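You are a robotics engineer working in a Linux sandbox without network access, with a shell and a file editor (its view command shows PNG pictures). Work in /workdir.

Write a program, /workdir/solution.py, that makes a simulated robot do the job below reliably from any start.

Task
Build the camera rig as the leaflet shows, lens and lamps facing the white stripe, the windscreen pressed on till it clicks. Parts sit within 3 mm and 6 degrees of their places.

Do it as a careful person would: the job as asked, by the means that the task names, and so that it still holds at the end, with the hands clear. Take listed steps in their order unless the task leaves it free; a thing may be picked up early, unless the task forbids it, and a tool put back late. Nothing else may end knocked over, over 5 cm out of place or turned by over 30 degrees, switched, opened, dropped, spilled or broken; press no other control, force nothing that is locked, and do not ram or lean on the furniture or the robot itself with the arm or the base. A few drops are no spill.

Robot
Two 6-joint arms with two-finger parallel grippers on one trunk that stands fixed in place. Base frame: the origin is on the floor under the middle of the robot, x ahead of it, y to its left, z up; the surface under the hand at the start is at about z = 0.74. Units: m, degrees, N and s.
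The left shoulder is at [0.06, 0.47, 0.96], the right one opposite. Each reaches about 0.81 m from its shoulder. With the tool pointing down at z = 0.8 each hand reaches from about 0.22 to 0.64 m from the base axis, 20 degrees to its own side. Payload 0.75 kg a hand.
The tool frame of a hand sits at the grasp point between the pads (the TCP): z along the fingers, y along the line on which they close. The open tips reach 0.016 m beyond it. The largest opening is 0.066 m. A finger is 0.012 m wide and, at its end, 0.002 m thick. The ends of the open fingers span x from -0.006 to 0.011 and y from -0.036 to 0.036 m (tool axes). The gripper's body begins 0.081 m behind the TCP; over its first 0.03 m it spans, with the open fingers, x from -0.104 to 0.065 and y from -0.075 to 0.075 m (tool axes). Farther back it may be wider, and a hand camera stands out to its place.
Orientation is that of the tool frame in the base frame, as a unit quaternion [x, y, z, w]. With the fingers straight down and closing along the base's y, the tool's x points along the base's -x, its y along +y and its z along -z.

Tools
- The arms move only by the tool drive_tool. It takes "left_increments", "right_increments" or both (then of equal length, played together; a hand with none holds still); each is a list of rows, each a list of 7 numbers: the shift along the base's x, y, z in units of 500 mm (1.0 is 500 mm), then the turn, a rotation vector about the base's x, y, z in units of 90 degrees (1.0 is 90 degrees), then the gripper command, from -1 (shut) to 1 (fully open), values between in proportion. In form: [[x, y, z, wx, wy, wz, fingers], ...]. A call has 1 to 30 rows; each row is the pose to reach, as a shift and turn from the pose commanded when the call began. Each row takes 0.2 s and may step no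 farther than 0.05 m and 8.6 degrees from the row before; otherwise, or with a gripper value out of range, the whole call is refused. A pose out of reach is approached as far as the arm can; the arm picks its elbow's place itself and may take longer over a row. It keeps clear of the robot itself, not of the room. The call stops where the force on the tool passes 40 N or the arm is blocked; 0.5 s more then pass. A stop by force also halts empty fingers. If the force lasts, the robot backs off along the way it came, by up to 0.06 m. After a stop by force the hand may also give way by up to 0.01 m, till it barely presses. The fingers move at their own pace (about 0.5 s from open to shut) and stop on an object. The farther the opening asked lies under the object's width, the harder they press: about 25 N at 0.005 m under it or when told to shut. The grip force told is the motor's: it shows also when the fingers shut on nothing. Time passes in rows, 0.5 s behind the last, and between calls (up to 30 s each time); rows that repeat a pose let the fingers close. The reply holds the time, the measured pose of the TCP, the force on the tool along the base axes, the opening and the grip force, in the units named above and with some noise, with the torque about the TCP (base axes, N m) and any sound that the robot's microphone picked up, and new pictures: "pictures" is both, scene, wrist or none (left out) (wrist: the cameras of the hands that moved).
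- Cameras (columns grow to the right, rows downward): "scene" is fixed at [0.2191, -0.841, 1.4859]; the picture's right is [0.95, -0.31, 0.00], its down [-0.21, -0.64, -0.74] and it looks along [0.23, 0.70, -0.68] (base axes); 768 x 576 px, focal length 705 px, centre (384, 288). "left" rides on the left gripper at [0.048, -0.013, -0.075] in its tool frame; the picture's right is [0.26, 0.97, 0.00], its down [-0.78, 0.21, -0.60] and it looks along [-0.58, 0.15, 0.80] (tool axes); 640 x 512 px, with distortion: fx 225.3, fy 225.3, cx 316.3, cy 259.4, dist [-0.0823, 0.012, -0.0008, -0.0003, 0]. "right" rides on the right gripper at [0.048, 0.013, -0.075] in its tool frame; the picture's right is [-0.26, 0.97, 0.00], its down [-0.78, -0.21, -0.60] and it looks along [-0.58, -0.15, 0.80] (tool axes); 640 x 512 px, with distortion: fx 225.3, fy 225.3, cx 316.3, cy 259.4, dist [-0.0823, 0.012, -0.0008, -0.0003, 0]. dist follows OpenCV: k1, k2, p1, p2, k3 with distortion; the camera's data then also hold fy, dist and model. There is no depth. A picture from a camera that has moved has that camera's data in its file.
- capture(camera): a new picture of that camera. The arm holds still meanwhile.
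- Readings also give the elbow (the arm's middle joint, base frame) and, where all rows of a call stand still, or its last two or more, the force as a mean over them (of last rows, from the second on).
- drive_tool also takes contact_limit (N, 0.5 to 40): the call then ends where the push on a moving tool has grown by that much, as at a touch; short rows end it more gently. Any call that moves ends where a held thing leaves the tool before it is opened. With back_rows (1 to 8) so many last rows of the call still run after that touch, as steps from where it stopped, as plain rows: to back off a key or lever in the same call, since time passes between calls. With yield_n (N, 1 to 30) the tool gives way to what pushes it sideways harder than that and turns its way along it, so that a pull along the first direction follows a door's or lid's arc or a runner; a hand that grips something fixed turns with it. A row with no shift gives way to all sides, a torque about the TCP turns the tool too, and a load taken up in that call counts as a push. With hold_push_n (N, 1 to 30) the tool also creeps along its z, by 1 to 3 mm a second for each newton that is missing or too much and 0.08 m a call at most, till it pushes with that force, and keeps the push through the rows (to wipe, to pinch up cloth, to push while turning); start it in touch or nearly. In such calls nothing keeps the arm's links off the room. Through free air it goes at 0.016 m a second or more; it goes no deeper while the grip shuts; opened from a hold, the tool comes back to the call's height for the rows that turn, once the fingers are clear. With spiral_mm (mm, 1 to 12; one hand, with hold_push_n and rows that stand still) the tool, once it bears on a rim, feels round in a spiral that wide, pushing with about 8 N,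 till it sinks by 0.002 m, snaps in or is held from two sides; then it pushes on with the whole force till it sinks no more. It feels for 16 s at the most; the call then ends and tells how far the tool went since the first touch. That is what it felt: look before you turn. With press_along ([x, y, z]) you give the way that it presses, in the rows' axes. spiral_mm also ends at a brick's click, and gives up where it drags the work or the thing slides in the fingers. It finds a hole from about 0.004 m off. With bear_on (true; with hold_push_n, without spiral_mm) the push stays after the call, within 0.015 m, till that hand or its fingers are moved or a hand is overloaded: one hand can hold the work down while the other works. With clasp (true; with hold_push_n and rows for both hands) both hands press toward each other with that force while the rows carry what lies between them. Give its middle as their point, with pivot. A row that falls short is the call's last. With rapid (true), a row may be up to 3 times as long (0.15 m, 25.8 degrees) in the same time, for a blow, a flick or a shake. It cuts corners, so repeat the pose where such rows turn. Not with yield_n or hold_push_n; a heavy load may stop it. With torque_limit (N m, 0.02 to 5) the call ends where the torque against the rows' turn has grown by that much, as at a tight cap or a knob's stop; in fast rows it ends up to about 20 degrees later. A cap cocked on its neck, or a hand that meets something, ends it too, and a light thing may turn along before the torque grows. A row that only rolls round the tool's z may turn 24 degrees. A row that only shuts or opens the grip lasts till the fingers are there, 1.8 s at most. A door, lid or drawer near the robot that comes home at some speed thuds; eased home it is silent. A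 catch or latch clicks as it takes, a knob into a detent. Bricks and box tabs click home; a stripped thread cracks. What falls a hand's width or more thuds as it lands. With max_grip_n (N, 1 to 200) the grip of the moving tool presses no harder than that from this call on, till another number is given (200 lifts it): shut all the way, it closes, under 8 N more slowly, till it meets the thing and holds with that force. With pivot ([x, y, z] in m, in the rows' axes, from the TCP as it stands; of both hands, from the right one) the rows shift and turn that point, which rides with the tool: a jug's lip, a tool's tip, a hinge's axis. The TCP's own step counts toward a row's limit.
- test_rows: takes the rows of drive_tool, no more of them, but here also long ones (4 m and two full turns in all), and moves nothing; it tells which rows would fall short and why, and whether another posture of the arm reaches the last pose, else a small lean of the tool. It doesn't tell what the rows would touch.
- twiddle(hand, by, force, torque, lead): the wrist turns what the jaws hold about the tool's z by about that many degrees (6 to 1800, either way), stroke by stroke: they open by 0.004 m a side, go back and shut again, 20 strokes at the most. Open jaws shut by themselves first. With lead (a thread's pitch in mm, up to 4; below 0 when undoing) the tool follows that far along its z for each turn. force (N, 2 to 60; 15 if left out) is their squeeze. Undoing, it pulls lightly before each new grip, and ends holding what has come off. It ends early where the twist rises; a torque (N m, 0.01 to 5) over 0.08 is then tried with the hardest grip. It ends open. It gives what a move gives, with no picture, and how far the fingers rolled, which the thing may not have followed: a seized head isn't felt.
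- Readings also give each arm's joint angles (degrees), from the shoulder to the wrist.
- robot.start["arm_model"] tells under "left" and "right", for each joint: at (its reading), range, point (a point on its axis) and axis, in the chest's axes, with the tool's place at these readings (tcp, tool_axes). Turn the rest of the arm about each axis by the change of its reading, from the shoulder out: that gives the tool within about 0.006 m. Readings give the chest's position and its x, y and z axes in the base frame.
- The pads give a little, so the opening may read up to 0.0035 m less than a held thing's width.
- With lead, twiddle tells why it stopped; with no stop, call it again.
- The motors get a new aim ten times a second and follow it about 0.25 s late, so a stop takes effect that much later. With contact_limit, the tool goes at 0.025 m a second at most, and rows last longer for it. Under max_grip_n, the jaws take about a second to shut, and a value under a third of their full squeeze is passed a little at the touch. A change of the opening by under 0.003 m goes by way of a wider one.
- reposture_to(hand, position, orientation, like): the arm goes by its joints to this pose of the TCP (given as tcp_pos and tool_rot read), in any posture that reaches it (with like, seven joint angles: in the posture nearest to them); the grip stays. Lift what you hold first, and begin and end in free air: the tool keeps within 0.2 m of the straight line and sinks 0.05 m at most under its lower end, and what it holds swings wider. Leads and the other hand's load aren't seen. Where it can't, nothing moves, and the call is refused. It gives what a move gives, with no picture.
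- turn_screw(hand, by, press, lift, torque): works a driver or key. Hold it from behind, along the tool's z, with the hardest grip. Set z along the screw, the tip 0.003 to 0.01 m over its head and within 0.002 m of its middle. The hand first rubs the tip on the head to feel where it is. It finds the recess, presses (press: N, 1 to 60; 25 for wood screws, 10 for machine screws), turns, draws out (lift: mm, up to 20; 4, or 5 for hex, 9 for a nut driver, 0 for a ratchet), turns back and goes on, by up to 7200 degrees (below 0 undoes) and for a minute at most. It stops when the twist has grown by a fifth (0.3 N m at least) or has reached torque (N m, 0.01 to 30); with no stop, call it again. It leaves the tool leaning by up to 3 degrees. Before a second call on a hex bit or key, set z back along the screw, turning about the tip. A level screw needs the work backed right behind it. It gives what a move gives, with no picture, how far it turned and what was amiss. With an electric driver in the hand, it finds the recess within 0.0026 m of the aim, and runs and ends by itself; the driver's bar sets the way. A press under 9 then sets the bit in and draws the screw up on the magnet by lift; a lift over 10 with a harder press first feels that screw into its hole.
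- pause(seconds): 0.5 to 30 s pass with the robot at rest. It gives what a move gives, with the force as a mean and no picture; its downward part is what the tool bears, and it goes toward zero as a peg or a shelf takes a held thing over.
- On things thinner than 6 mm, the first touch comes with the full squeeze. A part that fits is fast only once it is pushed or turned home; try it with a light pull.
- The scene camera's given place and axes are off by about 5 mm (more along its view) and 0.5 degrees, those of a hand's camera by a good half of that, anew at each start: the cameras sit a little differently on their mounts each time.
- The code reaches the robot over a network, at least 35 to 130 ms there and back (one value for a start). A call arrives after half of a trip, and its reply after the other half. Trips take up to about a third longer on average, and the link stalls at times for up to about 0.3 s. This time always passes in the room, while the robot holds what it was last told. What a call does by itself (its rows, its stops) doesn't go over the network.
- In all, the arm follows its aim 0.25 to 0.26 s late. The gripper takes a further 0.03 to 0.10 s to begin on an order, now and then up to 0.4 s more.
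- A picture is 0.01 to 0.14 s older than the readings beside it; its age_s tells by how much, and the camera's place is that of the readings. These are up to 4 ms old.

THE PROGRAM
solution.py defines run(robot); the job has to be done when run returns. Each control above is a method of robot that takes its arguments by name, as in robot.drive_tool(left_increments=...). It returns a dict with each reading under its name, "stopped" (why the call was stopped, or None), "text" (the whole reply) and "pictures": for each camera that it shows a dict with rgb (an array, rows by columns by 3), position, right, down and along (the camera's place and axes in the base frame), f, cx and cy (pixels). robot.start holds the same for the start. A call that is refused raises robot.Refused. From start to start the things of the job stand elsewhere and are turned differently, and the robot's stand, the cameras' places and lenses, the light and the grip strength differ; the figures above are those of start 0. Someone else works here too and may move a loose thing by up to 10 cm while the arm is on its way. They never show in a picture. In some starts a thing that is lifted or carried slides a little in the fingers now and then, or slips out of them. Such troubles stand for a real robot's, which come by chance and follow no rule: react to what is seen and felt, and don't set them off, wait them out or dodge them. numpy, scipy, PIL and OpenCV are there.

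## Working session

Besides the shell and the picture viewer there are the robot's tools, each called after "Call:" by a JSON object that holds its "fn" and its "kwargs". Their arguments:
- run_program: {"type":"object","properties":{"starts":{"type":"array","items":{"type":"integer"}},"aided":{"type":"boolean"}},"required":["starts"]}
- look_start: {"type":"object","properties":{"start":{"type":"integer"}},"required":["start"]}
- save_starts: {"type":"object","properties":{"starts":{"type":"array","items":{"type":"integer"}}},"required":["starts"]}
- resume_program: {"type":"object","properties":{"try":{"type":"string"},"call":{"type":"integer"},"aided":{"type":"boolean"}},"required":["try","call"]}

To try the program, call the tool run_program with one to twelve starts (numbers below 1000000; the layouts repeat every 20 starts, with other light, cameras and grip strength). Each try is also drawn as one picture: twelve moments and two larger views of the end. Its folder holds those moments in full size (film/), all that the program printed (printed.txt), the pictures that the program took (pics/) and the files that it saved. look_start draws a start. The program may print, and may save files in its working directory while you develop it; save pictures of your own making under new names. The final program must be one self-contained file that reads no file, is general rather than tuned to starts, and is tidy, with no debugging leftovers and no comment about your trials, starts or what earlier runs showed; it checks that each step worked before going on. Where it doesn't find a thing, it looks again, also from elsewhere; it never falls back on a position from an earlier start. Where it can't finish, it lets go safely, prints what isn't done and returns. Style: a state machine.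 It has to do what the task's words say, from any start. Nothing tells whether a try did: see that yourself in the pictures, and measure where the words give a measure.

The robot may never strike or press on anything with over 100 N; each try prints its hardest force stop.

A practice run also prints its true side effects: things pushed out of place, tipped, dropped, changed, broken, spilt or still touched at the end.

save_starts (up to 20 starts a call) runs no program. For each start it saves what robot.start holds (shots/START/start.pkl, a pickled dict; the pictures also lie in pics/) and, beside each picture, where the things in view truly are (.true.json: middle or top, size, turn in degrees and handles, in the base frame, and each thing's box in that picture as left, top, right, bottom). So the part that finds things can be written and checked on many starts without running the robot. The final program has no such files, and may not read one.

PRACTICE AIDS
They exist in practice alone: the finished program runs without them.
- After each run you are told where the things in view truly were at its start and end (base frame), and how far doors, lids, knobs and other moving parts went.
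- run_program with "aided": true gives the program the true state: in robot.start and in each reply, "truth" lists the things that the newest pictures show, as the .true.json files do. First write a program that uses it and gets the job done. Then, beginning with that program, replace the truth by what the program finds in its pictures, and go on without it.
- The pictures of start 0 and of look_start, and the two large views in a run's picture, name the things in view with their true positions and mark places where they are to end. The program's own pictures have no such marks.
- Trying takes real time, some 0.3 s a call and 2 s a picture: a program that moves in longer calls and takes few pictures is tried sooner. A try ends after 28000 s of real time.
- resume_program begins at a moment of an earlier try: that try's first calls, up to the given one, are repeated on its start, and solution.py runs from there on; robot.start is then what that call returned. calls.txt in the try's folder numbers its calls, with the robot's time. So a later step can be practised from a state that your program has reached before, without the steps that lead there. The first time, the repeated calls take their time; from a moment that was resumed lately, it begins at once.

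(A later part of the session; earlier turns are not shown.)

```bash
cd /workdir && cat src/g_planner.py
```

```text
# ---------------------------------------------------------------- the leaflet's steps

@dataclass(frozen=True)
class Step:
    name: str
    kind: str
    host: str           # the step whose part takes this one, or the base
    foot: tuple         # where the part's foot ends on the host, in mm
    depth: float        # how far it slides into or over the host, in mm

    @property
    def seat(self):
        return pose(p=np.array(self.foot) * MM)


def both_sides(kind, host, foot, depth):
    return [Step(f"{side} {kind}", kind, host if host == "base" else f"{side} {host}",
                 (sign * foot[0], *foot[1:]), depth) for side, sign in (("left", -1), ("right", 1))]


STEPS = [
    Step("riser", "riser", "base", (0, 0, 14), 8),
    Step("remote", "remote", "base", (85, -30, 8), 14),
    Step("camera", "camera", "riser", (0, 0, 26), 10),
    Step("drive", "drive", "camera", (-40, 0, 44), 22),
    Step("camera battery", "battery", "camera", (36, 0, 36), 30),
    Step("holder", "holder", "camera", (-3, 0, 56), 10),
    Step("microphone", "microphone", "holder", (0, 0, 17), 17),
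    Step("windscreen", "windscreen", "microphone", (0, 0, 40), 24),
    *both_sides("pole", "base", (135, 0, 6), 16),
    *both_sides("lamp", "pole", (0, 0, 70), 15),
    *both_sides("battery", "lamp", (0, 5, 44), 30),
    *both_sides("filter", "lamp", (0, -11.5, 26), 48)]


# ---------------------------------------------------------------- grasps

FULL_OPENING = 0.066
PAD = np.array([4, 0, 5]) * MM      # middle of what the pads touch, in the tool's axes

# Where the pads may take a part: the axis they close along, its width there, and points (x, y, z, cost), in mm.
GRIPS = {
    "riser": (("y", 38, [(0, 0, 19, 0)]), ("x", 50, [(0, 0, 19, 0)])),
    "remote": (("x", 28, [(0, 0, 40, 0), (0, 0, 28, 0.5)]), ("y", 14, [(0, 0, 24, 2.5)])),
    "camera": (("y", 42, [(side * x, 0, z, cost) for side in (1, -1) for x, z, cost in
                          ((17, 60, 0.6), (24, 55, 0.8), (32, 50, 1.1), (32, 18, 4))]),
               ("x", 47, [(0, -38, 35, 4)])),
    "drive": (("y", 10, [(0, 0, 34, 0), (0, 0, 18, 3)]), ("x", 22, [(0, 0, 34, 0), (0, 0, 18, 3)])),
    "battery": (("y", 15, [(0, 0, 41, 0), (0, 0, 22, 3)]), ("x", 33, [(0, 0, 41, 0), (0, 0, 22, 3)])),
    "holder": (("y", 28, [(0, 0, 25, 0)]),),
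    "microphone": (("y", 20, [(0, 0, 42, 0)]),),
    "windscreen": (("y", 36, [(0, 0, 19, 0)]),),
    "pole": (("y", 16, [(0, 0, 58, 0)]),),
    "lamp": (("y", 36, [(0, 0, 55, 0), (-22, 0, 55, 1.5), (22, 0, 55, 1.5)]), ("x", 31.4, [(0, 0, 8, 3)])),
    "filter": (("x", 29.5, [(0, 0, 64, 0)]), ("y", 6, [(0, 0, 65, 0)]))}
SHALLOW = ((0, 0), (3, 0.3), (6, 0.6), (10, 3))     # by how much the pads may stay short of such a point, and the cost


@dataclass
class Grasps:
    """Poses of the tool in a part's frame, with the part's width there and a cost."""
    tools: np.ndarray
    widths: np.ndarray
    costs: np.ndarray

    def __getitem__(self, index):
        return Grasps(self.tools[index], self.widths[index], self.costs[index])

    def costing(self, more):
        """Those that stay possible with more costs, the cheapest first."""
        costs = self.costs + more
        return Grasps(self.tools, self.widths, costs)[np.argsort(costs)[:np.isfinite(costs).sum()]]

    def clear_of(self, shape):
        """Those where nothing but the pads meets the part."""
        centres, radii = hand_spheres(self.widths + 4 * MM)
        room = np.min([(box_distance(apply(backed(self.tools, back), centres), shape.boxes) - radii).min(1)
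                       for back in (0, 8 * MM, 20 * MM)], 0)
        return self[(room > 1.5 * MM) & (self.widths < FULL_OPENING - 8 * MM)]

    def skewed(self, axis, angle):
        """The grasps turned off the part's faces to either side; they are good for a short way only."""
        pads = pose(p=apply(self.tools, PAD[None])[:, 0])
        tools = np.concatenate([pads @ pose(turn(axis * side)) @ inv(pads) @ self.tools for side in (angle, -angle)])
        widths = self.widths / np.cos(angle) + 25 * MM * np.tan(angle)
        return Grasps(tools, np.tile(widths, 2), np.tile(self.costs, 2) + angle / (10 * DEG))


def box_distance(points, boxes):
    return np.min([norm((np.abs(points - box.mean(0)) - (box[1] - box[0]) / 2).clip(0)) for box in boxes], 0)


@functools.lru_cache(None)
def grasps_of(kind):
    rows = []
    for axis, width, points in GRIPS[kind]:
        for (*point, cost), lean, flip, (short, more) in itertools.product(points, range(-180, 180, 10), (0, 180), SHALLOW):
            R = rot_z(np.pi / 2 * (axis == "x")) @ aimed(0, lean * DEG) @ rot_z(flip * DEG)
            rows.append((pose(R, np.array(point) * MM - R @ (PAD + short * MM * UP)), width * MM, cost + more))
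    return Grasps(*map(np.array, zip(*rows))).clear_of(SHAPES[kind])


def turned_alike(shape, place):
    """All poses that look like the given one."""
    count = shape.symmetry or 24
    return place[..., None, :, :] @ pose(rot_z(np.arange(count) * 2 * np.pi / count))


# ---------------------------------------------------------------- planning

AMPLE = 25 * MM         # clearances beyond this are all alike
STANDOFF = 55 * MM      # from where a grasp is looked at, along the fingers
HOVER = 25 * MM         # from where a seat is looked at, over its mouth
LIFT = 45 * MM
OPEN_BY = 14 * MM       # how much wider than a part the fingers come to it
LET_GO_BY = 7 * MM
STOP_COST = 4.0         # what a stop on the table counts against an awkward grasp
PEDESTAL = np.array([[-0.1, -0.09, -0.13], [0.09, 0.09, 0.05]])


@dataclass
class Way:
    """How a part gets to its seat, or to a stop on the table."""
    cost: float
    hand: str
    tool: np.ndarray
    width: float
    target: np.ndarray
    seats: bool


def cheapest(ways):
    return min((way for way in ways if way and np.isfinite(way.cost)), key=lambda way: way.cost, default=None)


class Planner:
    def __init__(self, world, foreseen=(), margin=2 * MM):
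        self.world, self.foreseen, self.margin, self.ground = world, list(foreseen), margin, np.zeros((0, 2))
        self.fixtures = [PLATFORM] + [PEDESTAL + hand.chain.shoulder for hand in world.hands.values()]

    def clearance(self, centres, radii, but=()):
        """For each row of spheres, its distance from the table, the robot's stand and the things."""
        points, radii = centres.reshape(-1, 3), np.broadcast_to(radii, centres.shape[:-1]).ravel()
        room = np.minimum(points[:, 2] - TABLE_Z - radii, AMPLE)
        near = points[:, 0] < 0.25
        room[near] = np.minimum(room[near], box_distance(points[near], self.fixtures) - radii[near])
        for body in self.world.bodies + self.foreseen:
            if body not in but:
                near = norm(points - body.middle()) < radii + body.shape.radius + AMPLE
                distance = box_distance(apply(inv(body.place()), points[near]), body.shape.boxes)
                room[near] = np.minimum(room[near], distance - radii[near])
        return room.reshape(centres.shape[:-1]).min(-1)

    def arm_clearance(self, name, tools, q, openings, but=()):
        centres, radii = hand_spheres(openings)
        elbow, wrist = self.world.hands[name].chain.frames(q)[:2]
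        forearm = wrist[:, None] + (elbow - wrist)[:, None] * np.array([[0.15], [0.3], [0.45], [0.6]])
        return self.clearance(np.concatenate([apply(tools, centres), forearm], 1), np.r_[radii, [0.04] * 4], but)

    def posture_cost(self, name, tools):
        """How awkward the poses are for an arm, and their joint readings."""
        hand = self.world.hands[name]
        q = hand.reading_for(tools)
        leeway, lean = hand.chain.leeway(q), np.arccos(-tools[..., 2, 2].clip(-1, 1))
        cost = ((lean / (55 * DEG)) ** 2 + 1.5 * (1 - leeway / (25 * DEG)).clip(0) ** 2
                + 0.3 * (q[..., 5] / np.pi) ** 2 + 0.3 * (q[..., 3] / (np.pi / 2)) ** 2)
        return np.where((leeway > 0) & (lean < 75 * DEG), cost, np.inf), q

    def appraise(self, name, part, place, grasps, open_by, rise):
        """What it costs to take or leave the part at a place, for each grasp and each pose that looks alike."""
        tools = turned_alike(part.shape, place) @ grasps.tools[:, None]
        shape, widths = tools.shape[:2], np.repeat(grasps.widths, tools.shape[1])
        tools = tools.reshape(-1, 4, 4)
        opened = np.minimum(widths + open_by, FULL_OPENING)
        ways = ((tools, opened), (backed(tools, 20 * MM), opened), (backed(tools, STANDOFF), opened),
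                (shifted(tools, rise / 2 * UP), widths), (shifted(tools, rise * UP), widths))
        cost, room = self.posture_cost(name, tools)[0], np.full(len(tools), AMPLE)
        for poses, openings in ways:
            live = np.flatnonzero(np.isfinite(cost))
            posture, q = self.posture_cost(name, poses[live])
            cost[live] = np.maximum(cost[live], posture)
            live, q = live[np.isfinite(posture)], q[np.isfinite(posture)]
            if len(live):
                room[live] = np.minimum(room[live], self.arm_clearance(name, poses[live], q, openings[live], [part]))
            cost[room < self.margin] = np.inf
        return (cost + 2 * (1 - room / (8 * MM)).clip(0) ** 2).reshape(shape)

    def at_seat(self, name, part, seat, grasps, step):
        """The cost of seating, which grows where the hand's camera looks along the part or up at it."""
        eye = (grasps.tools @ self.world.cameras[name].T)[:, :3, 3]
        slant = np.arctan2(norm(eye[:, :2]), eye[:, 2])
        blind = 2 * (1 - slant / (22 * DEG)).clip(0) + ((slant - 55 * DEG) / (20 * DEG)).clip(0)
        return self.appraise(name, part, seat, grasps, LET_GO_BY, step.depth * MM + HOVER) + blind[:, None]

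    def takeable(self, part, grasps):
        """For each hand, those of the grasps that it can take the part in."""
        starts = {}
        for name in HANDS:
            costs = self.appraise(name, part, part.place(), grasps, OPEN_BY, LIFT)
            alike = turned_alike(part.shape, np.eye(4))[costs.argmin(1)]
            starts[name] = Grasps(alike @ grasps.tools, grasps.widths, grasps.costs).costing(costs.min(1))
        return starts

    def skewed_starts(self, part):
        """Grasps off the part's faces, the least skewed first."""
        for angle in (8 * DEG, 16 * DEG, 25 * DEG):
            yield self.takeable(part, grasps_of(part.kind).skewed(part.place()[2, :3], angle).clear_of(part.shape))

    def pick(self, part, seat, step):
        """The best way to take up a part, with its further way in view; None if there is none."""
        return (self.onward(part, self.takeable(part, grasps_of(part.kind)), seat, step)
                or next(filter(None, (self.stop(part, starts, seat, step) for starts in self.skewed_starts(part))), None))

    def rescue(self, part, base):
        """A way to a stop on the table for a part that can't be reached once the rig has grown; else None."""
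        step = next(step for step in reversed(STEPS) if step.kind == part.kind)
        places = {"base": base.place()}
        for other in STEPS:
            places[other.name] = places[other.host] @ other.seat
        rig = [Body(other.kind, places[other.name]) for other in STEPS[:STEPS.index(step)]]
        later = Planner(self.world, rig)
        if any(len(grasps.costs) for grasps in later.takeable(part, grasps_of(part.kind)).values()):
            return None
        options = itertools.chain([self.takeable(part, grasps_of(part.kind))], self.skewed_starts(part))
        return next(filter(None, (later.stop(part, starts, places[step.name], step) for starts in options)), None)

    def onward(self, part, starts, seat, step):
        """The best way for a part in one of the given grasps: to its seat, or else to a stop on the table."""
        ways = []
        for name, grasps in starts.items():
            if len(grasps.costs):
                costs = self.at_seat(name, part, seat, grasps, step) + grasps.costs[:, None]
                g, k = np.unravel_index(costs.argmin(), costs.shape)
                ways.append(Way(costs[g, k], name, grasps.tools[g], grasps.widths[g],
                                turned_alike(part.shape, seat)[k], True))
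        least = min((grasps.costs[0] for grasps in starts.values() if len(grasps.costs)), default=np.inf)
        if min((way.cost for way in ways), default=np.inf) > least + STOP_COST + 2:
            ways.append(self.stop(part, starts, seat, step))
        return cheapest(ways)

    def free_spots(self, part):
        """Points of the table with room for the part, within the ground that things have stood on, and a cost."""
        corners = [apply(body.place(), box_corners(np.array(body.shape.bounds)))[:, :2]
                   for body in self.world.bodies if body.kind != "leaflet" and body.parent is None]
        hull = ConvexHull(np.concatenate([self.ground, *corners]))
        self.ground = hull.points[hull.vertices]
        spots = table_grid(0.27, 0.66, -0.42, 0.43, 0.02).reshape(-1, 3)
        spots = spots[(spots[:, :2] @ hull.equations[:, :2].T + hull.equations[:, 2]).max(1) < -0.015]
        room = np.min([box_distance(apply(inv(body.place()), spots + 15 * MM * UP), [np.array(body.shape.bounds)])
                       for body in self.world.bodies if body is not part], 0)
        room -= norm(np.diff(part.shape.bounds, axis=0)[0, :2]) / 2
        return spots[room > 6 * MM], 2 * (1 - room[room > 6 * MM] / (30 * MM)).clip(0)

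    def stop(self, part, starts, seat, step):
        """The best way by a stop on the table, from where the part can be taken anew; None if there is none."""
        starts = {name: grasps[:60] for name, grasps in starts.items() if len(grasps.costs)}
        grasps, (spots, crowding) = grasps_of(part.kind), self.free_spots(part)
        ends = {name: grasps.costing(self.at_seat(name, part, seat, grasps, step).min(1))[:60] for name in HANDS}
        ends = {name: grasps for name, grasps in ends.items() if len(grasps.costs)}
        if not (starts and ends and len(spots)):
            return None
        yaws = np.arange(0, 360 / (part.shape.symmetry or 360), 20) * DEG
        for rests in (part.shape.rests()[:1], part.shape.rests()[1:-1]):
            places = (pose(rot_z(yaws), spots[:, None])[:, :, None] @ np.array(rests)).reshape(-1, 4, 4)
            costs = np.repeat(crowding, len(places) // len(spots))
            some = self.world.rng.permutation(len(places))[:4000 // (part.shape.symmetry or 24)]
            way = self.best_stop(part, places[some], costs[some], starts, ends)
            if way:
                return way
        return None

    def best_stop(self, part, places, crowding, starts, ends):
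        def rough(name, grasps):
            _, distinct = np.unique(grasps.tools[:, :3, :3].reshape(-1, 9).round(2), axis=0, return_index=True)
            grasps = grasps[np.sort(distinct)[:12]]
            tools = turned_alike(part.shape, places)[:, None] @ grasps.tools[:, None]
            return (self.posture_cost(name, tools)[0].min(2) + grasps.costs).min(1)

        guess = crowding + sum(np.min([rough(*item) for item in side.items()], 0) for side in (starts, ends))
        ways = []
        for i in np.argsort(guess)[:min(np.isfinite(guess).sum(), 60)]:
            later = min((self.appraise(name, part, places[i], grasps, OPEN_BY, LIFT) + grasps.costs[:, None]).min()
                        for name, grasps in ends.items())
            for name, grasps in starts.items() if np.isfinite(later) else ():
                costs = self.appraise(name, part, places[i], grasps, LET_GO_BY, HOVER) + grasps.costs[:, None]
                g, k = np.unravel_index(costs.argmin(), costs.shape)
                ways.append(Way(costs[g, k] + later + crowding[i] + STOP_COST, name, grasps.tools[g],
                                grasps.widths[g], turned_alike(part.shape, places[i])[k], False))
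            if sum(np.isfinite(way.cost) for way in ways) >= 8:
                break
        return cheapest(ways)

    def lookout(self, point, earlier=()):
        """A hand and joint readings from which its camera has a point in view, away from the earlier eyes."""
        turns = np.array([aimed(heading * DEG, tilt * DEG) @ rot_z((heading - spin) * DEG) for heading, tilt, spin in
                          itertools.product(range(-180, 180, 30), (10, 25, 40), range(-90, 91, 45))])
        tools = np.concatenate([pose(turns, point - turns @ [0, 0, distance]) for distance in (0.14, 0.18, 0.23)])
        offers = []
        for name in HANDS:
            cost, q = self.posture_cost(name, tools)
            live = np.flatnonzero(np.isfinite(cost))
            live = live[self.arm_clearance(name, tools[live], q[live], FULL_OPENING) >= AMPLE] if len(live) else live
            eyes = (tools[live] @ self.world.cameras[name].T)[:, :3, 3]
            cost = cost[live] + 10 * norm(eyes - point) + 0.3 * norm(q[live] - self.world.hands[name].q)
            for eye in earlier:
                cost += 5 * (1 - norm(eyes - eye) / 0.2).clip(0)
            if len(live):
                offers.append((cost.min(), name, q[live[cost.argmin()]]))
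        return min(offers, key=lambda offer: offer[0])[1:] if offers else None

    def route(self, name, goal, opening, held=None):
        """Joint waypoints from where the arm is to the goal that keep clear of everything; None if there are none."""
        hand = self.world.hands[name]

        def room(q):
            tools = hand.true_pose(q)
            arm = self.arm_clearance(name, tools, q, opening, [held])
            if held is None:
                return arm
            corners = np.concatenate([box_corners(box) for box in held.shape.boxes])
            corners = np.r_[corners, (corners[:, None] + corners).reshape(-1, 3)[::3] / 2]
            return np.minimum(arm, self.clearance(apply(tools @ held.T, corners), 0, [held]))

        def raised(q, height):
            up = hand.reading_for(shifted(hand.true_pose(q), height * UP))
            return up if hand.chain.leeway(up) > 0 else q - [0, height / 0.5, 0, 0, 0, 0]

        ends, best = room(np.array([hand.q, goal])), (1 * MM, None)
        for lift_a, lift_b in sorted(itertools.product((0, 0.04, 0.09, 0.15, 0.22), repeat=2), key=sum):
            points = [hand.q] + [raised(hand.q, lift_a)] * (lift_a > 0) + [raised(goal, lift_b)] * (lift_b > 0) + [goal]
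            q = resample(hand.chain, points, 0.25)
            tcp = hand.chain.forward(q)[:, :3, 3]
            excused = np.maximum(AMPLE - ends[0] - 0.3 * norm(tcp - tcp[0]), AMPLE - ends[1] - 0.3 * norm(tcp - tcp[-1]))
            least = (room(q) + excused.clip(0)).min()
            if least > best[0]:
                best = least, points[1:]
            if least > 0.75 * AMPLE:
                break
        return best[1]


def resample(chain, points, pace):
    """Joint vectors along the waypoints, so close that each step is at most `pace` of what a row may take."""
    path = [points[0]]
        fine = np.linspace(a, b, 41)
        T = chain.forward(fine)
        angles = Rotation.from_matrix(T[1:, :3, :3] @ np.swapaxes(T[:-1, :3, :3], 1, 2)).magnitude()
        steps = np.maximum(norm(np.diff(T[:, :3, 3], axis=0)) / 0.05, angles / (8.6 * DEG))
        length = np.r_[0, np.cumsum(np.maximum(steps, np.abs(b - a).max() / 40 / (12 * DEG)) + 1e-9)]
        marks = np.linspace(0, length[-1], int(np.ceil(length[-1] / pace)) + 1)[1:]
        path += list(a + np.outer(np.interp(marks, length, np.linspace(0, 1, 41)), b - a))
```

```bash
cd /workdir && cat src/i_job.py
```

```text
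# ---------------------------------------------------------------- the job

# Poses of the left hand for the first look round (x, y, z, heading, tilt); the right hand mirrors them.
PARKED = (0.30, 0.50, 1.05, 0, 10)
LOOK_ROUND = (PARKED, (0.48, 0.30, 0.95, 25, -30), (0.37, 0.18, 0.94, -20, -17), (0.41, 0.26, 0.96, -22, 17),
              (0.56, 0.20, 0.95, -7, 33))
SEARCH_POINTS = [(x, y, TABLE_Z) for y in (0.0, 0.22, -0.22, 0.44, -0.44) for x in (0.38, 0.6)]
BESIDE = np.array([[0, 0], [0, 0], [0, 1.2], [0, -1.2], [1.2, 0], [-1.2, 0]]) * MM     # aims of the tries at a mouth
MOST_SETBACKS = 9       # for one step


class State(enum.Enum):
    SURVEY = enum.auto()
    CHOOSE = enum.auto()
    SEARCH = enum.auto()
    APPROACH = enum.auto()
    GRASP = enum.auto()
    CARRY = enum.auto()
    SET_DOWN = enum.auto()
    INSERT = enum.auto()
    PRESS_HOME = enum.auto()
    CHECK = enum.auto()
    INSPECT = enum.auto()
    RECOVER = enum.auto()
    FINISH = enum.auto()
    DONE = enum.auto()


def least_gap(shape, place, seat):
    """The twist from a seat to a place in the seat's axes, less the turn that leaves the shape alike; and that turn."""
    local, period = inv(seat) @ place, 2 * np.pi / shape.symmetry if shape.symmetry else 1e-9
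    alike = pose(rot_z(period * np.round(np.arctan2(local[1, 0] - local[0, 1], local[0, 0] + local[1, 1]) / period)))
    return gap(local @ inv(alike), np.eye(4)), alike


def squared(shape, T):
    """A part's pose in the tool's axes once the pads have centred it and turned it square."""
    closing = T[1, :3] * [1, 1, 0]
    if shape.symmetry:
        closing[np.abs(closing[:2]).argmin()] = 0
    axis, pads = T[:3, :3] @ unit(closing), pose(p=PAD)
    T = pads @ pose(turn(unit(np.cross(axis, [0, 1, 0])) * np.arccos(min(axis[1], 1)))) @ inv(pads) @ T
    return shifted(T, [0, -T[1, 3], 0])


class Job:
    """The state machine: each state is the method of its name and gives the next state."""

    def __init__(self, robot):
        self.robot, self.world = robot, World(robot.start)
        self.belief, self.planner, self.driver = self.world.belief, Planner(self.world), Driver(robot, self.world)
        self.lenient = Planner(self.world, margin=-0.5 * MM)        # for a part that is in the hand already
        self.built, self.setbacks = {}, collections.Counter()
        self.name = "left"                      # the hand at work
        self.step = self.part = self.way = None
        self.origin = self.held_width = None    # where the part in the hand was taken up, and its width
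        self.only_moving = False                # whether that part goes to a stop whatever its grasp
        self.views, self.lost_at, self.unchecked = [], None, []
        self.clicked = self.inspected = False

    def run(self):
        state = State.SURVEY
        while state is not State.DONE:
            try:
                state = getattr(self, state.name.lower())()
            except (Setback, self.robot.Refused) as setback:
                print(f"{self.step.name if self.step else 'look round'}: {setback}")
                state = State.DONE if state is State.FINISH else State.RECOVER

    # ---- what is at hand

    @property
    def hand(self):
        return self.world.hands[self.name]

    @property
    def holding(self):
        return self.part is not None and self.part.parent is self.hand

    @property
    def host(self):
        return self.built[self.step.host]

    @property
    def seat(self):
        return self.host.place() @ self.step.seat

    @property
    def slipped_out(self):
        return self.world.openings[self.name] < max(self.held_width - 4 * MM, 0.6 * self.held_width)

    @property
    def next_step(self):
        return next((step for step in STEPS if step.name not in self.built), None)

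    @property
    def can_go_on(self):
        return self.next_step is None or not self.world.lacking("base", "leaflet") and self.loose(self.next_step.kind)

    def loose(self, kind=None):
        return [body for body in self.world.bodies if body.kind in GRIPS and kind in (None, body.kind)
                and body not in self.built.values()]

    # ---- looking

    def see(self, reply, doubtful=(), calibrate=False):
        """Takes in the picture of the hand at work."""
        view = self.world.view(self.name, reply["pictures"][self.name], calibrate)
        self.world.observe(view, doubtful)
        return view

    def see_scene(self):
        self.keep(self.world.view("scene", self.robot.capture(camera="scene")["pictures"]["scene"]))
        self.world.observe(self.views[-1])

    def look_at(self, point):
        """Looks at a point from a side that the kept views don't show. Gives the view, or None if no hand can."""
        lookout = self.planner.lookout(point, [view.camera.place()[:3, 3] for view in self.views])
        if lookout is None:
            return None
        self.driver.arms[lookout[0]].opening = FULL_OPENING
        self.keep(self.see(self.travel(*lookout, look=True)))
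        return self.views[-1]

    def absent(self, body):
        """Whether looks from two more sides bear out that a thing isn't where it should be."""
        in_sight = False
        for view in filter(None, (self.look_at(body.middle()) for _ in range(2))):
            if view.confirms(body):
                return False
            in_sight |= body in view.shares
        self.world.missed.discard(body)
        return in_sight

    def scan(self, point):
        """Looks at a point once more, and adds the missing things that the last views show."""
        self.look_at(point)
        if len(self.views) < 2:
            return
        known, views = set(self.world.bodies), registered(self.views[-3:])
        find_in_racks(self.world, views)
        if not self.world.lacking("base"):
            self.find_in_seats(views)
            for kind in self.world.lacking(*GRIPS):
                find_fallen(self.world, views, kind, point)
        take_stock(self.world, self.views[-3:])
        self.unchecked += [part for part in self.loose() if part not in known]

    def find_in_seats(self, views):
        hosts = dict(self.built, base=self.world.of_kind("base")[0])
        for step in STEPS:
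            if step.name not in hosts and step.host in hosts and self.world.lacking(step.kind):
                part = adopt(self.world, views, step.kind, step.seat, spread(1.0, 1.5), hosts[step.host], SURE_FIT)
                hosts.update({step.name: part} if part else {})

    def keep(self, view):
        """Keeps a view for later, with the camera's place as it is now."""
        if view.camera.parent is not None:
            view.camera = self.belief.snapshot(view.camera)
        self.views.append(view)

    def forget_views(self):
        for view in self.views:
            if view.camera not in self.world.cameras.values():
                self.belief.remove(view.camera)
        self.views = []

    def lose(self, body, view=None):
        """Gives up a thing's place; a picture that should have shown it may show where it is now."""
        self.lost_at = np.r_[body.middle()[:2], TABLE_Z]
        self.setbacks[self.step] += 1
        self.world.remove(body)
        self.built = {name: part for name, part in self.built.items() if part in self.world.bodies}
        self.part = None
        if view:
            self.keep(view)
        return State.SEARCH

    # ---- moving

    def posted(self, name, x, y, z, heading, tilt):
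        chain = self.world.hands[name].chain
        return chain.inverse(pose(aimed(-chain.sign * heading * DEG, tilt * DEG), (x, -chain.sign * y, z)))

    def travel(self, name, goal, look=False):
        """Takes an arm to the joint readings, clear of all things; the other arm is parked first."""
        for other in HANDS:
            if other != name:
                self.park(other)
        self.name = name
        return self.follow_route(name, goal, look)

    def follow_route(self, name, goal, look=False):
        path = self.planner.route(name, goal, self.driver.arms[name].opening or self.world.openings[name],
                                  self.part if self.holding else None)
        if path is None:
            raise Setback("no clear way")
        return self.driver.travel({name: path}, look)

    def park(self, name):
        goal = self.posted(name, *PARKED)
        if np.abs(self.world.hands[name].q - goal).max() > 5 * DEG:
            self.follow_route(name, goal)

    def reading(self, name, tool):
        return self.driver.arms[name].readings([tool])[0]

    def back_off(self, look=False):
        return self.driver.glide(self.name, [backed(self.hand.place(), STANDOFF)], look, 20 * MM)

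    # ---- the part in the hand

    def push(self, force, look=False):
        """Pushes the part down with a force; with none, relaxes the arm."""
        return self.driver.push(self.name, -force * UP, self.part.T[:3, 3], look)

    def lower(self, distance, stride):
        """Lowers the part for as long as it follows, with a light push where it sticks. Tells whether it got so far."""
        def height():
            return self.part.place()[2, 3]

        goal = height() - distance
        while height() > goal:
            before = height()
            self.driver.slide(self.name, [shifted(self.hand.place(), -min(stride, before - goal + 2 * MM) * UP)])
            if height() > before - 1 * MM:
                self.push(3)
            if height() > before - 1 * MM:
                break
        return height() <= goal

    def let_go(self):
        """Relaxes the arm, opens the fingers, draws them back and looks at the part."""
        part = self.part
        self.push(0)
        self.belief.attach(part, self.host if self.way.seats else None)
        self.belief.loosen(part, spread(1.0, 2.0))
        if self.way.seats:
            miss, alike = least_gap(part.shape, part.place(), self.seat)
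            drop = max(miss[2], 0) / 2
            doubt = spread(1.0, 1.0, 1.5 + drop / MM, 2.0, 2.0, 2.0)
            self.belief.reset(part, shifted(self.step.seat, drop * UP) @ alike, doubt)
            self.allow_for_play()
        self.driver.grip(self.name, self.world.openings[self.name] + LET_GO_BY + 2 * MM)
        return self.see(self.back_off(look=True), doubtful=[part])

    def allow_for_play(self):
        """The parts under the seat may have rocked in their pockets."""
        body = self.host
        while body.parent is not None:
            self.belief.loosen(body, spread(0.2, 0.2, 0.05, 0.7, 0.7, 0.7))
            body = body.parent

    def see_held(self, reply, guesses=()):
        """Takes in a picture with the part in the hand, where it may have slid between the pads."""
        if self.slipped_out:
            raise Setback("the part has slipped out")
        part, before = self.part, self.part.T
        self.belief.loosen(part, spread(1.5, 0.2, 1.5, 0.5, 3.0, 0.5))
        view = self.see(reply)
        if view.shares.get(part, 0) < SURE_FIT:
            share, place = max((self.world.trial(view, part.shape, self.hand.place() @ T, sigma, [part])
                                for T in [before, *guesses] for sigma in (spread(3.0, 4.0), spread(6.0, 10.0)) * 2),
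                               key=lambda trial: trial[0])
            if share > view.shares.get(part, 0) + 0.08:
                self.belief.reset(part, inv(self.hand.place()) @ place, spread(2.0, 3.0))
                self.world.track(view, part)
            if not view.confirms(part):
                raise Setback("can't see how the part sits in the hand")
        if (np.abs(gap(part.T, before)) < spread(1.0, 1.5)).all():
            self.belief.pin(part, before, spread(0.5, 0.7))
        if not guesses and (np.abs(gap(part.T, inv(self.way.tool))) > spread(5.0, 7.0)).any():
            raise Setback("the part has slid in the fingers")

    def take_back(self):
        """Turns the part's way round, to where it was taken up."""
        self.way, self.only_moving = dataclasses.replace(self.way, target=self.origin, seats=False), True

    def aim(self, height, beside=(0, 0)):
        """The tool's pose that has the part's foot a height over its seat."""
        alike = least_gap(self.part.shape, self.part.place(), self.seat)[1]
        return self.seat @ pose(p=(*beside, height)) @ alike @ inv(self.part.T)

    def miss(self):
        """How the part lies against its seat."""
        return least_gap(self.part.shape, self.part.place(), self.seat)[0]

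    def creep_to(self, height, beside=(0, 0), look=False, slack=1.2):
        sigma = spread(0.3, 0.3, slack, 0.7, 0.7, 0.6 if self.part.shape.symmetry else 5.0)
        return self.driver.creep(self.name, self.aim(height, beside), self.part.T[:3, 3], -UP, sigma, look)

    def accept(self, part):
        """Counts the step as done if the part sits in its seat."""
        miss, alike = least_gap(part.shape, part.place(), self.seat)
        if (np.abs(miss) > spread(3.0, 3.0, 3.5, 6, 6, 6)).any() or part.kind == "windscreen" and not self.clicked:
            return False
        self.belief.attach(part, self.host)
        part.T = part.T @ inv(alike)
        self.belief.pin(part, self.step.seat, spread(0.4, 0.4, 0.4, 0.6, 0.6, 1.2))
        self.built[self.step.name] = part
        return True

    # ---- states

    def survey(self):
        """Looks round with both hands and finds the things."""
        reply = self.robot.start
        for number, post in enumerate((None,) + LOOK_ROUND):
            if post:
                reply = self.driver.travel({name: [self.posted(name, *post)] for name in HANDS}, look=True)
            for name in HANDS:
                view = self.world.view(name, reply["pictures"][name], calibrate=number < 3)
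                self.keep(view)
                if self.world.lacking("base"):
                    find_base(self.world, view)
                self.world.observe(view)
            if post is PARKED:
                self.see_scene()
        take_stock(self.world, self.views)
        self.forget_views()
        self.world.missed.clear()
        self.unchecked = self.loose()
        return State.CHOOSE

    def choose(self):
        """Clears up doubts about the things, then picks the next step, its part and the way to take it."""
        self.part, self.step = None, self.next_step
        if self.setbacks[self.step] > MOST_SETBACKS:
            return State.FINISH
        for body in self.world.bodies:
            if body in self.world.missed and self.absent(body):
                return self.lose(body)
        if self.step is None:
            return State.FINISH if self.inspected else State.INSPECT
        if self.lost_at is not None or not self.can_go_on:
            return State.SEARCH
        self.forget_views()
        self.built["base"], = self.world.of_kind("base")
        parts = self.loose(self.step.kind)
        if any(map(self.accept, parts)):
            return State.CHOOSE
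        self.only_moving = True
        while self.unchecked:
            self.part = self.unchecked.pop()
            self.way = self.part in self.loose() and self.planner.rescue(self.part, self.built["base"])
            if self.way:
                return State.APPROACH
        self.only_moving = False
        parts = [part for part in parts if overlaps(part.shape, self.seat, [part])] or parts
        ways = {part: self.planner.pick(part, self.seat, self.step) or self.lenient.pick(part, self.seat, self.step)
                for part in parts}
        self.way = cheapest(ways.values())
        if self.way is None:
            self.lose(parts[0])
            raise Setback("no way to take the part")
        self.part = next(part for part, way in ways.items() if way is self.way)
        return State.APPROACH

    def search(self):
        """Looks for what is missing: around where it was and, if the work can't go on without it, all over."""
        lost_at, self.lost_at = self.lost_at, None
        for _ in range(0 if lost_at is None else 4):
            if self.world.lacking():
                self.scan(lost_at)
        for point in SEARCH_POINTS:
            if not self.can_go_on:
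                self.scan(np.array(point))
        if not self.can_go_on:
            self.forget_views()
            self.setbacks[self.step] += MOST_SETBACKS // 3
            raise Setback("the part isn't to be seen")
        return State.CHOOSE

    def approach(self):
        """Brings the open fingers round the part, with a look from afar and one from close by."""
        part, way = self.part, self.way
        self.driver.arms[way.hand].opening = min(way.width + OPEN_BY, FULL_OPENING)
        reply = self.travel(way.hand, self.reading(way.hand, backed(part.place() @ way.tool, STANDOFF)), look=True)
        self.belief.loosen(part, spread(2.0, 2.0, 0.3, 0.3, 0.3, 3.0))
        view = self.see(reply, doubtful=[part], calibrate=True)
        other_way = turned_over(self.world, view, part)
        if other_way is not None:
            self.belief.attach(part, None)
            self.belief.reset(part, other_way, spread(1.5, 1.5))
            self.world.track(view, part)
            raise Setback("the part lies the other way round")
        if not view.confirms(part):
            return self.lose(part, view)
        if self.world.missed and not self.setbacks[self.step]:
            raise Setback("something nearby may have moved")
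        tool = part.place() @ way.tool
        view = self.see(self.driver.glide(way.hand, [backed(tool, STANDOFF - 8 * MM), backed(tool, 12 * MM)], True))
        if not view.confirms(part):
            return self.lose(part, self.see(self.back_off(look=True)))
        for _ in range(3):
            tool = part.place() @ way.tool
            self.driver.creep(way.hand, tool, PAD, tool[:3, 2], spread(0.5, 0.5, 0.8, 1.0, 1.0, 1.0))
            if (np.abs(gap(inv(tool) @ self.hand.place(), np.eye(4))) < spread(1.8, 1.2, 1.8, 2.0, 3.0, 2.0)).all():
                break
        return State.GRASP

    def grasp(self):
        """Shuts the fingers, checks the width, lifts the part and looks at how it sits."""
        part, self.origin = self.part, self.part.place()
        self.driver.grip(self.name, 0)
        self.held_width = self.world.openings[self.name]
        narrowest = min(grip[1] for grip in GRIPS[part.kind]) * MM
        if not max(narrowest - 4.5 * MM, narrowest / 2) < self.held_width < self.way.width + 3 * MM:
            self.belief.loosen(part, spread(3.0, 3.0, 0.5, 1.0, 1.0, 8.0))
            self.driver.grip(self.name, self.way.width + OPEN_BY)
            raise Setback("the fingers missed the part")
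        self.belief.attach(part, self.hand)
        self.belief.loosen(part, spread(0.8, 1.0, 0.8, 1.5, 1.5, 2.0))
        guesses = [squared(part.shape, part.T), part.T]
        part.T = guesses[0]
        self.see_held(self.driver.glide(self.name, [shifted(self.hand.place(), LIFT * UP)], look=True), guesses)
        return State.CARRY

    def carry(self):
        """Plans anew for the grasp as it is, and carries the part over its seat or its stop."""
        part = self.part
        self.way.tool = inv(part.T)
        if not self.only_moving:
            grasp = {self.name: Grasps(self.way.tool[None], np.array([self.held_width]), np.zeros(1))}
            square = np.abs(part.T[1, :2]).max() > np.cos(7 * DEG) or not part.shape.symmetry
            way = (self.lenient.onward if square else self.lenient.stop)(part, grasp, self.seat, self.step)
            self.setbacks[self.step] += way is None or way.seats < self.way.seats
            if way is None:
                self.take_back()
            self.way = way or self.way
        tool = shifted(self.way.target, (HOVER + self.way.seats * self.step.depth * MM) * UP) @ self.way.tool
        reply = self.travel(self.name, self.reading(self.name, tool), look=True)
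        if self.way.seats:
            self.allow_for_play()
        self.see_held(reply)
        if self.way.seats and self.host in self.world.missed:
            self.take_back()
            raise Setback("the seat isn't where it was")
        return State.INSERT if self.way.seats else State.SET_DOWN

    def set_down(self):
        """Stands the part on the table."""
        part = self.part
        self.driver.slide(self.name, [shifted(self.way.target, h * UP) @ inv(part.T) for h in (12 * MM, -2 * MM)])
        self.push(1.5)
        view = self.let_go()
        if not view.confirms(part):
            return self.lose(part, view)
        if (np.abs(gap(resting(part, TABLE_Z), part.place())) < spread(5.0, 6.0)).all():
            self.belief.pin(part, resting(part, TABLE_Z), RESTING * [100, 100, 2, 2, 2, 100])
        return State.CHOOSE

    def insert(self):
        """Lines the part up over the mouth by sight and lets it in; from the rim it looks and tries again."""
        depth = self.step.depth * MM
        inside = max(depth - 6 * MM, depth / 2)
        self.driver.heard_click = False
        self.see_held(self.driver.glide(self.name, [self.aim(depth + 10 * MM)], look=True, pace=10 * MM))
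        self.see_held(self.creep_to(depth + 5 * MM, look=True))
        for beside in BESIDE * (1 + self.setbacks[self.step] % 3 / 2):
            for height in (3.5, 3.0, 2.5):
                miss = self.miss() - np.r_[beside, np.zeros(4)]
                if norm(miss[:2]) < 0.8 * MM and norm(miss[3:]) < 2.5 * DEG and miss[2] < depth + 7 * MM:
                    break
                self.creep_to(min(miss[2], depth + height * MM), beside)
            self.creep_to(inside - 1.5 * MM, beside, slack=0.8)
            if self.miss()[2] > inside:
                self.push(3)
            if self.miss()[2] < depth - 2 * MM and self.lower(self.miss()[2] - inside, 5 * MM):
                return State.PRESS_HOME
            self.allow_for_play()
            self.see_held(self.push(0, look=True))
            if self.miss()[2] < inside:
                return State.PRESS_HOME
            self.see_held(self.driver.glide(self.name, [self.aim(depth + 5 * MM)], look=True))
        raise Setback("the part won't go in")

    def press_home(self):
        """Slides the part down to its seat; the windscreen is pressed on till it clicks."""
        self.lower(self.miss()[2] - 2 * MM, 14 * MM)
        if self.step.kind != "windscreen":
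            if self.miss()[2] > 4 * MM:
                self.push(7)
            return State.CHECK
        for force in (7, 12, 17, 22):
            if not self.driver.heard_click:
                self.push(force)
        self.clicked = self.driver.heard_click
        if not self.clicked:
            raise Setback("no click")
        return State.CHECK

    def check(self):
        """Lets go and makes sure by sight that the part sits in its place."""
        part = self.part
        if not self.let_go().confirms(part) and self.absent(part):
            return self.lose(part)
        if not self.accept(part):
            self.belief.attach(part, None)
            raise Setback("the part isn't in its place")
        return State.CHOOSE

    def inspect(self):
        """Looks at the whole rig once more, with the hands out of the way."""
        for name in HANDS:
            self.park(name)
        self.see_scene()
        self.inspected = True
        return State.CHOOSE

    def recover(self):
        """Gets the hand clear after a setback, and goes on unless there were too many."""
        self.setbacks[self.step] += 1
        if self.holding and self.slipped_out:
            self.lose(self.part)
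            self.driver.grip(self.name, FULL_OPENING)
        if self.setbacks[self.step] > MOST_SETBACKS + 2:
            return State.FINISH
        if self.holding:
            over_seat = self.way.seats and norm(self.miss()[:2]) < 10 * MM
            sunk = max(self.step.depth * MM - self.miss()[2], 0) if over_seat else 0
            self.push(0)
            with contextlib.suppress(Setback):
                self.driver.glide(self.name, [shifted(self.hand.place(), (HOVER + sunk) * UP)])
            if self.setbacks[self.step] > MOST_SETBACKS:
                self.take_back()
            return State.RECOVER if self.slipped_out else State.CARRY
        if self.planner.arm_clearance(self.name, self.hand.place()[None], self.hand.q[None], FULL_OPENING) < AMPLE:
            with contextlib.suppress(Setback):
                self.back_off()
        return State.CHOOSE

    def finish(self):
        """Tells what isn't done, puts down what is held and draws the hands clear."""
        undone = [step.name for step in STEPS if step.name not in self.built]
        print("Not done: " + ", ".join(undone) if undone else "The rig is built.")
        if self.holding:
            self.way.seats = False
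            with contextlib.suppress(Setback):
                self.lower(self.part.middle()[2] - TABLE_Z, 10 * MM)
            self.let_go()
        for name in HANDS:
            with contextlib.suppress(Setback):
                self.park(name)
        return State.DONE


def run(robot):
    Job(robot).run()
```

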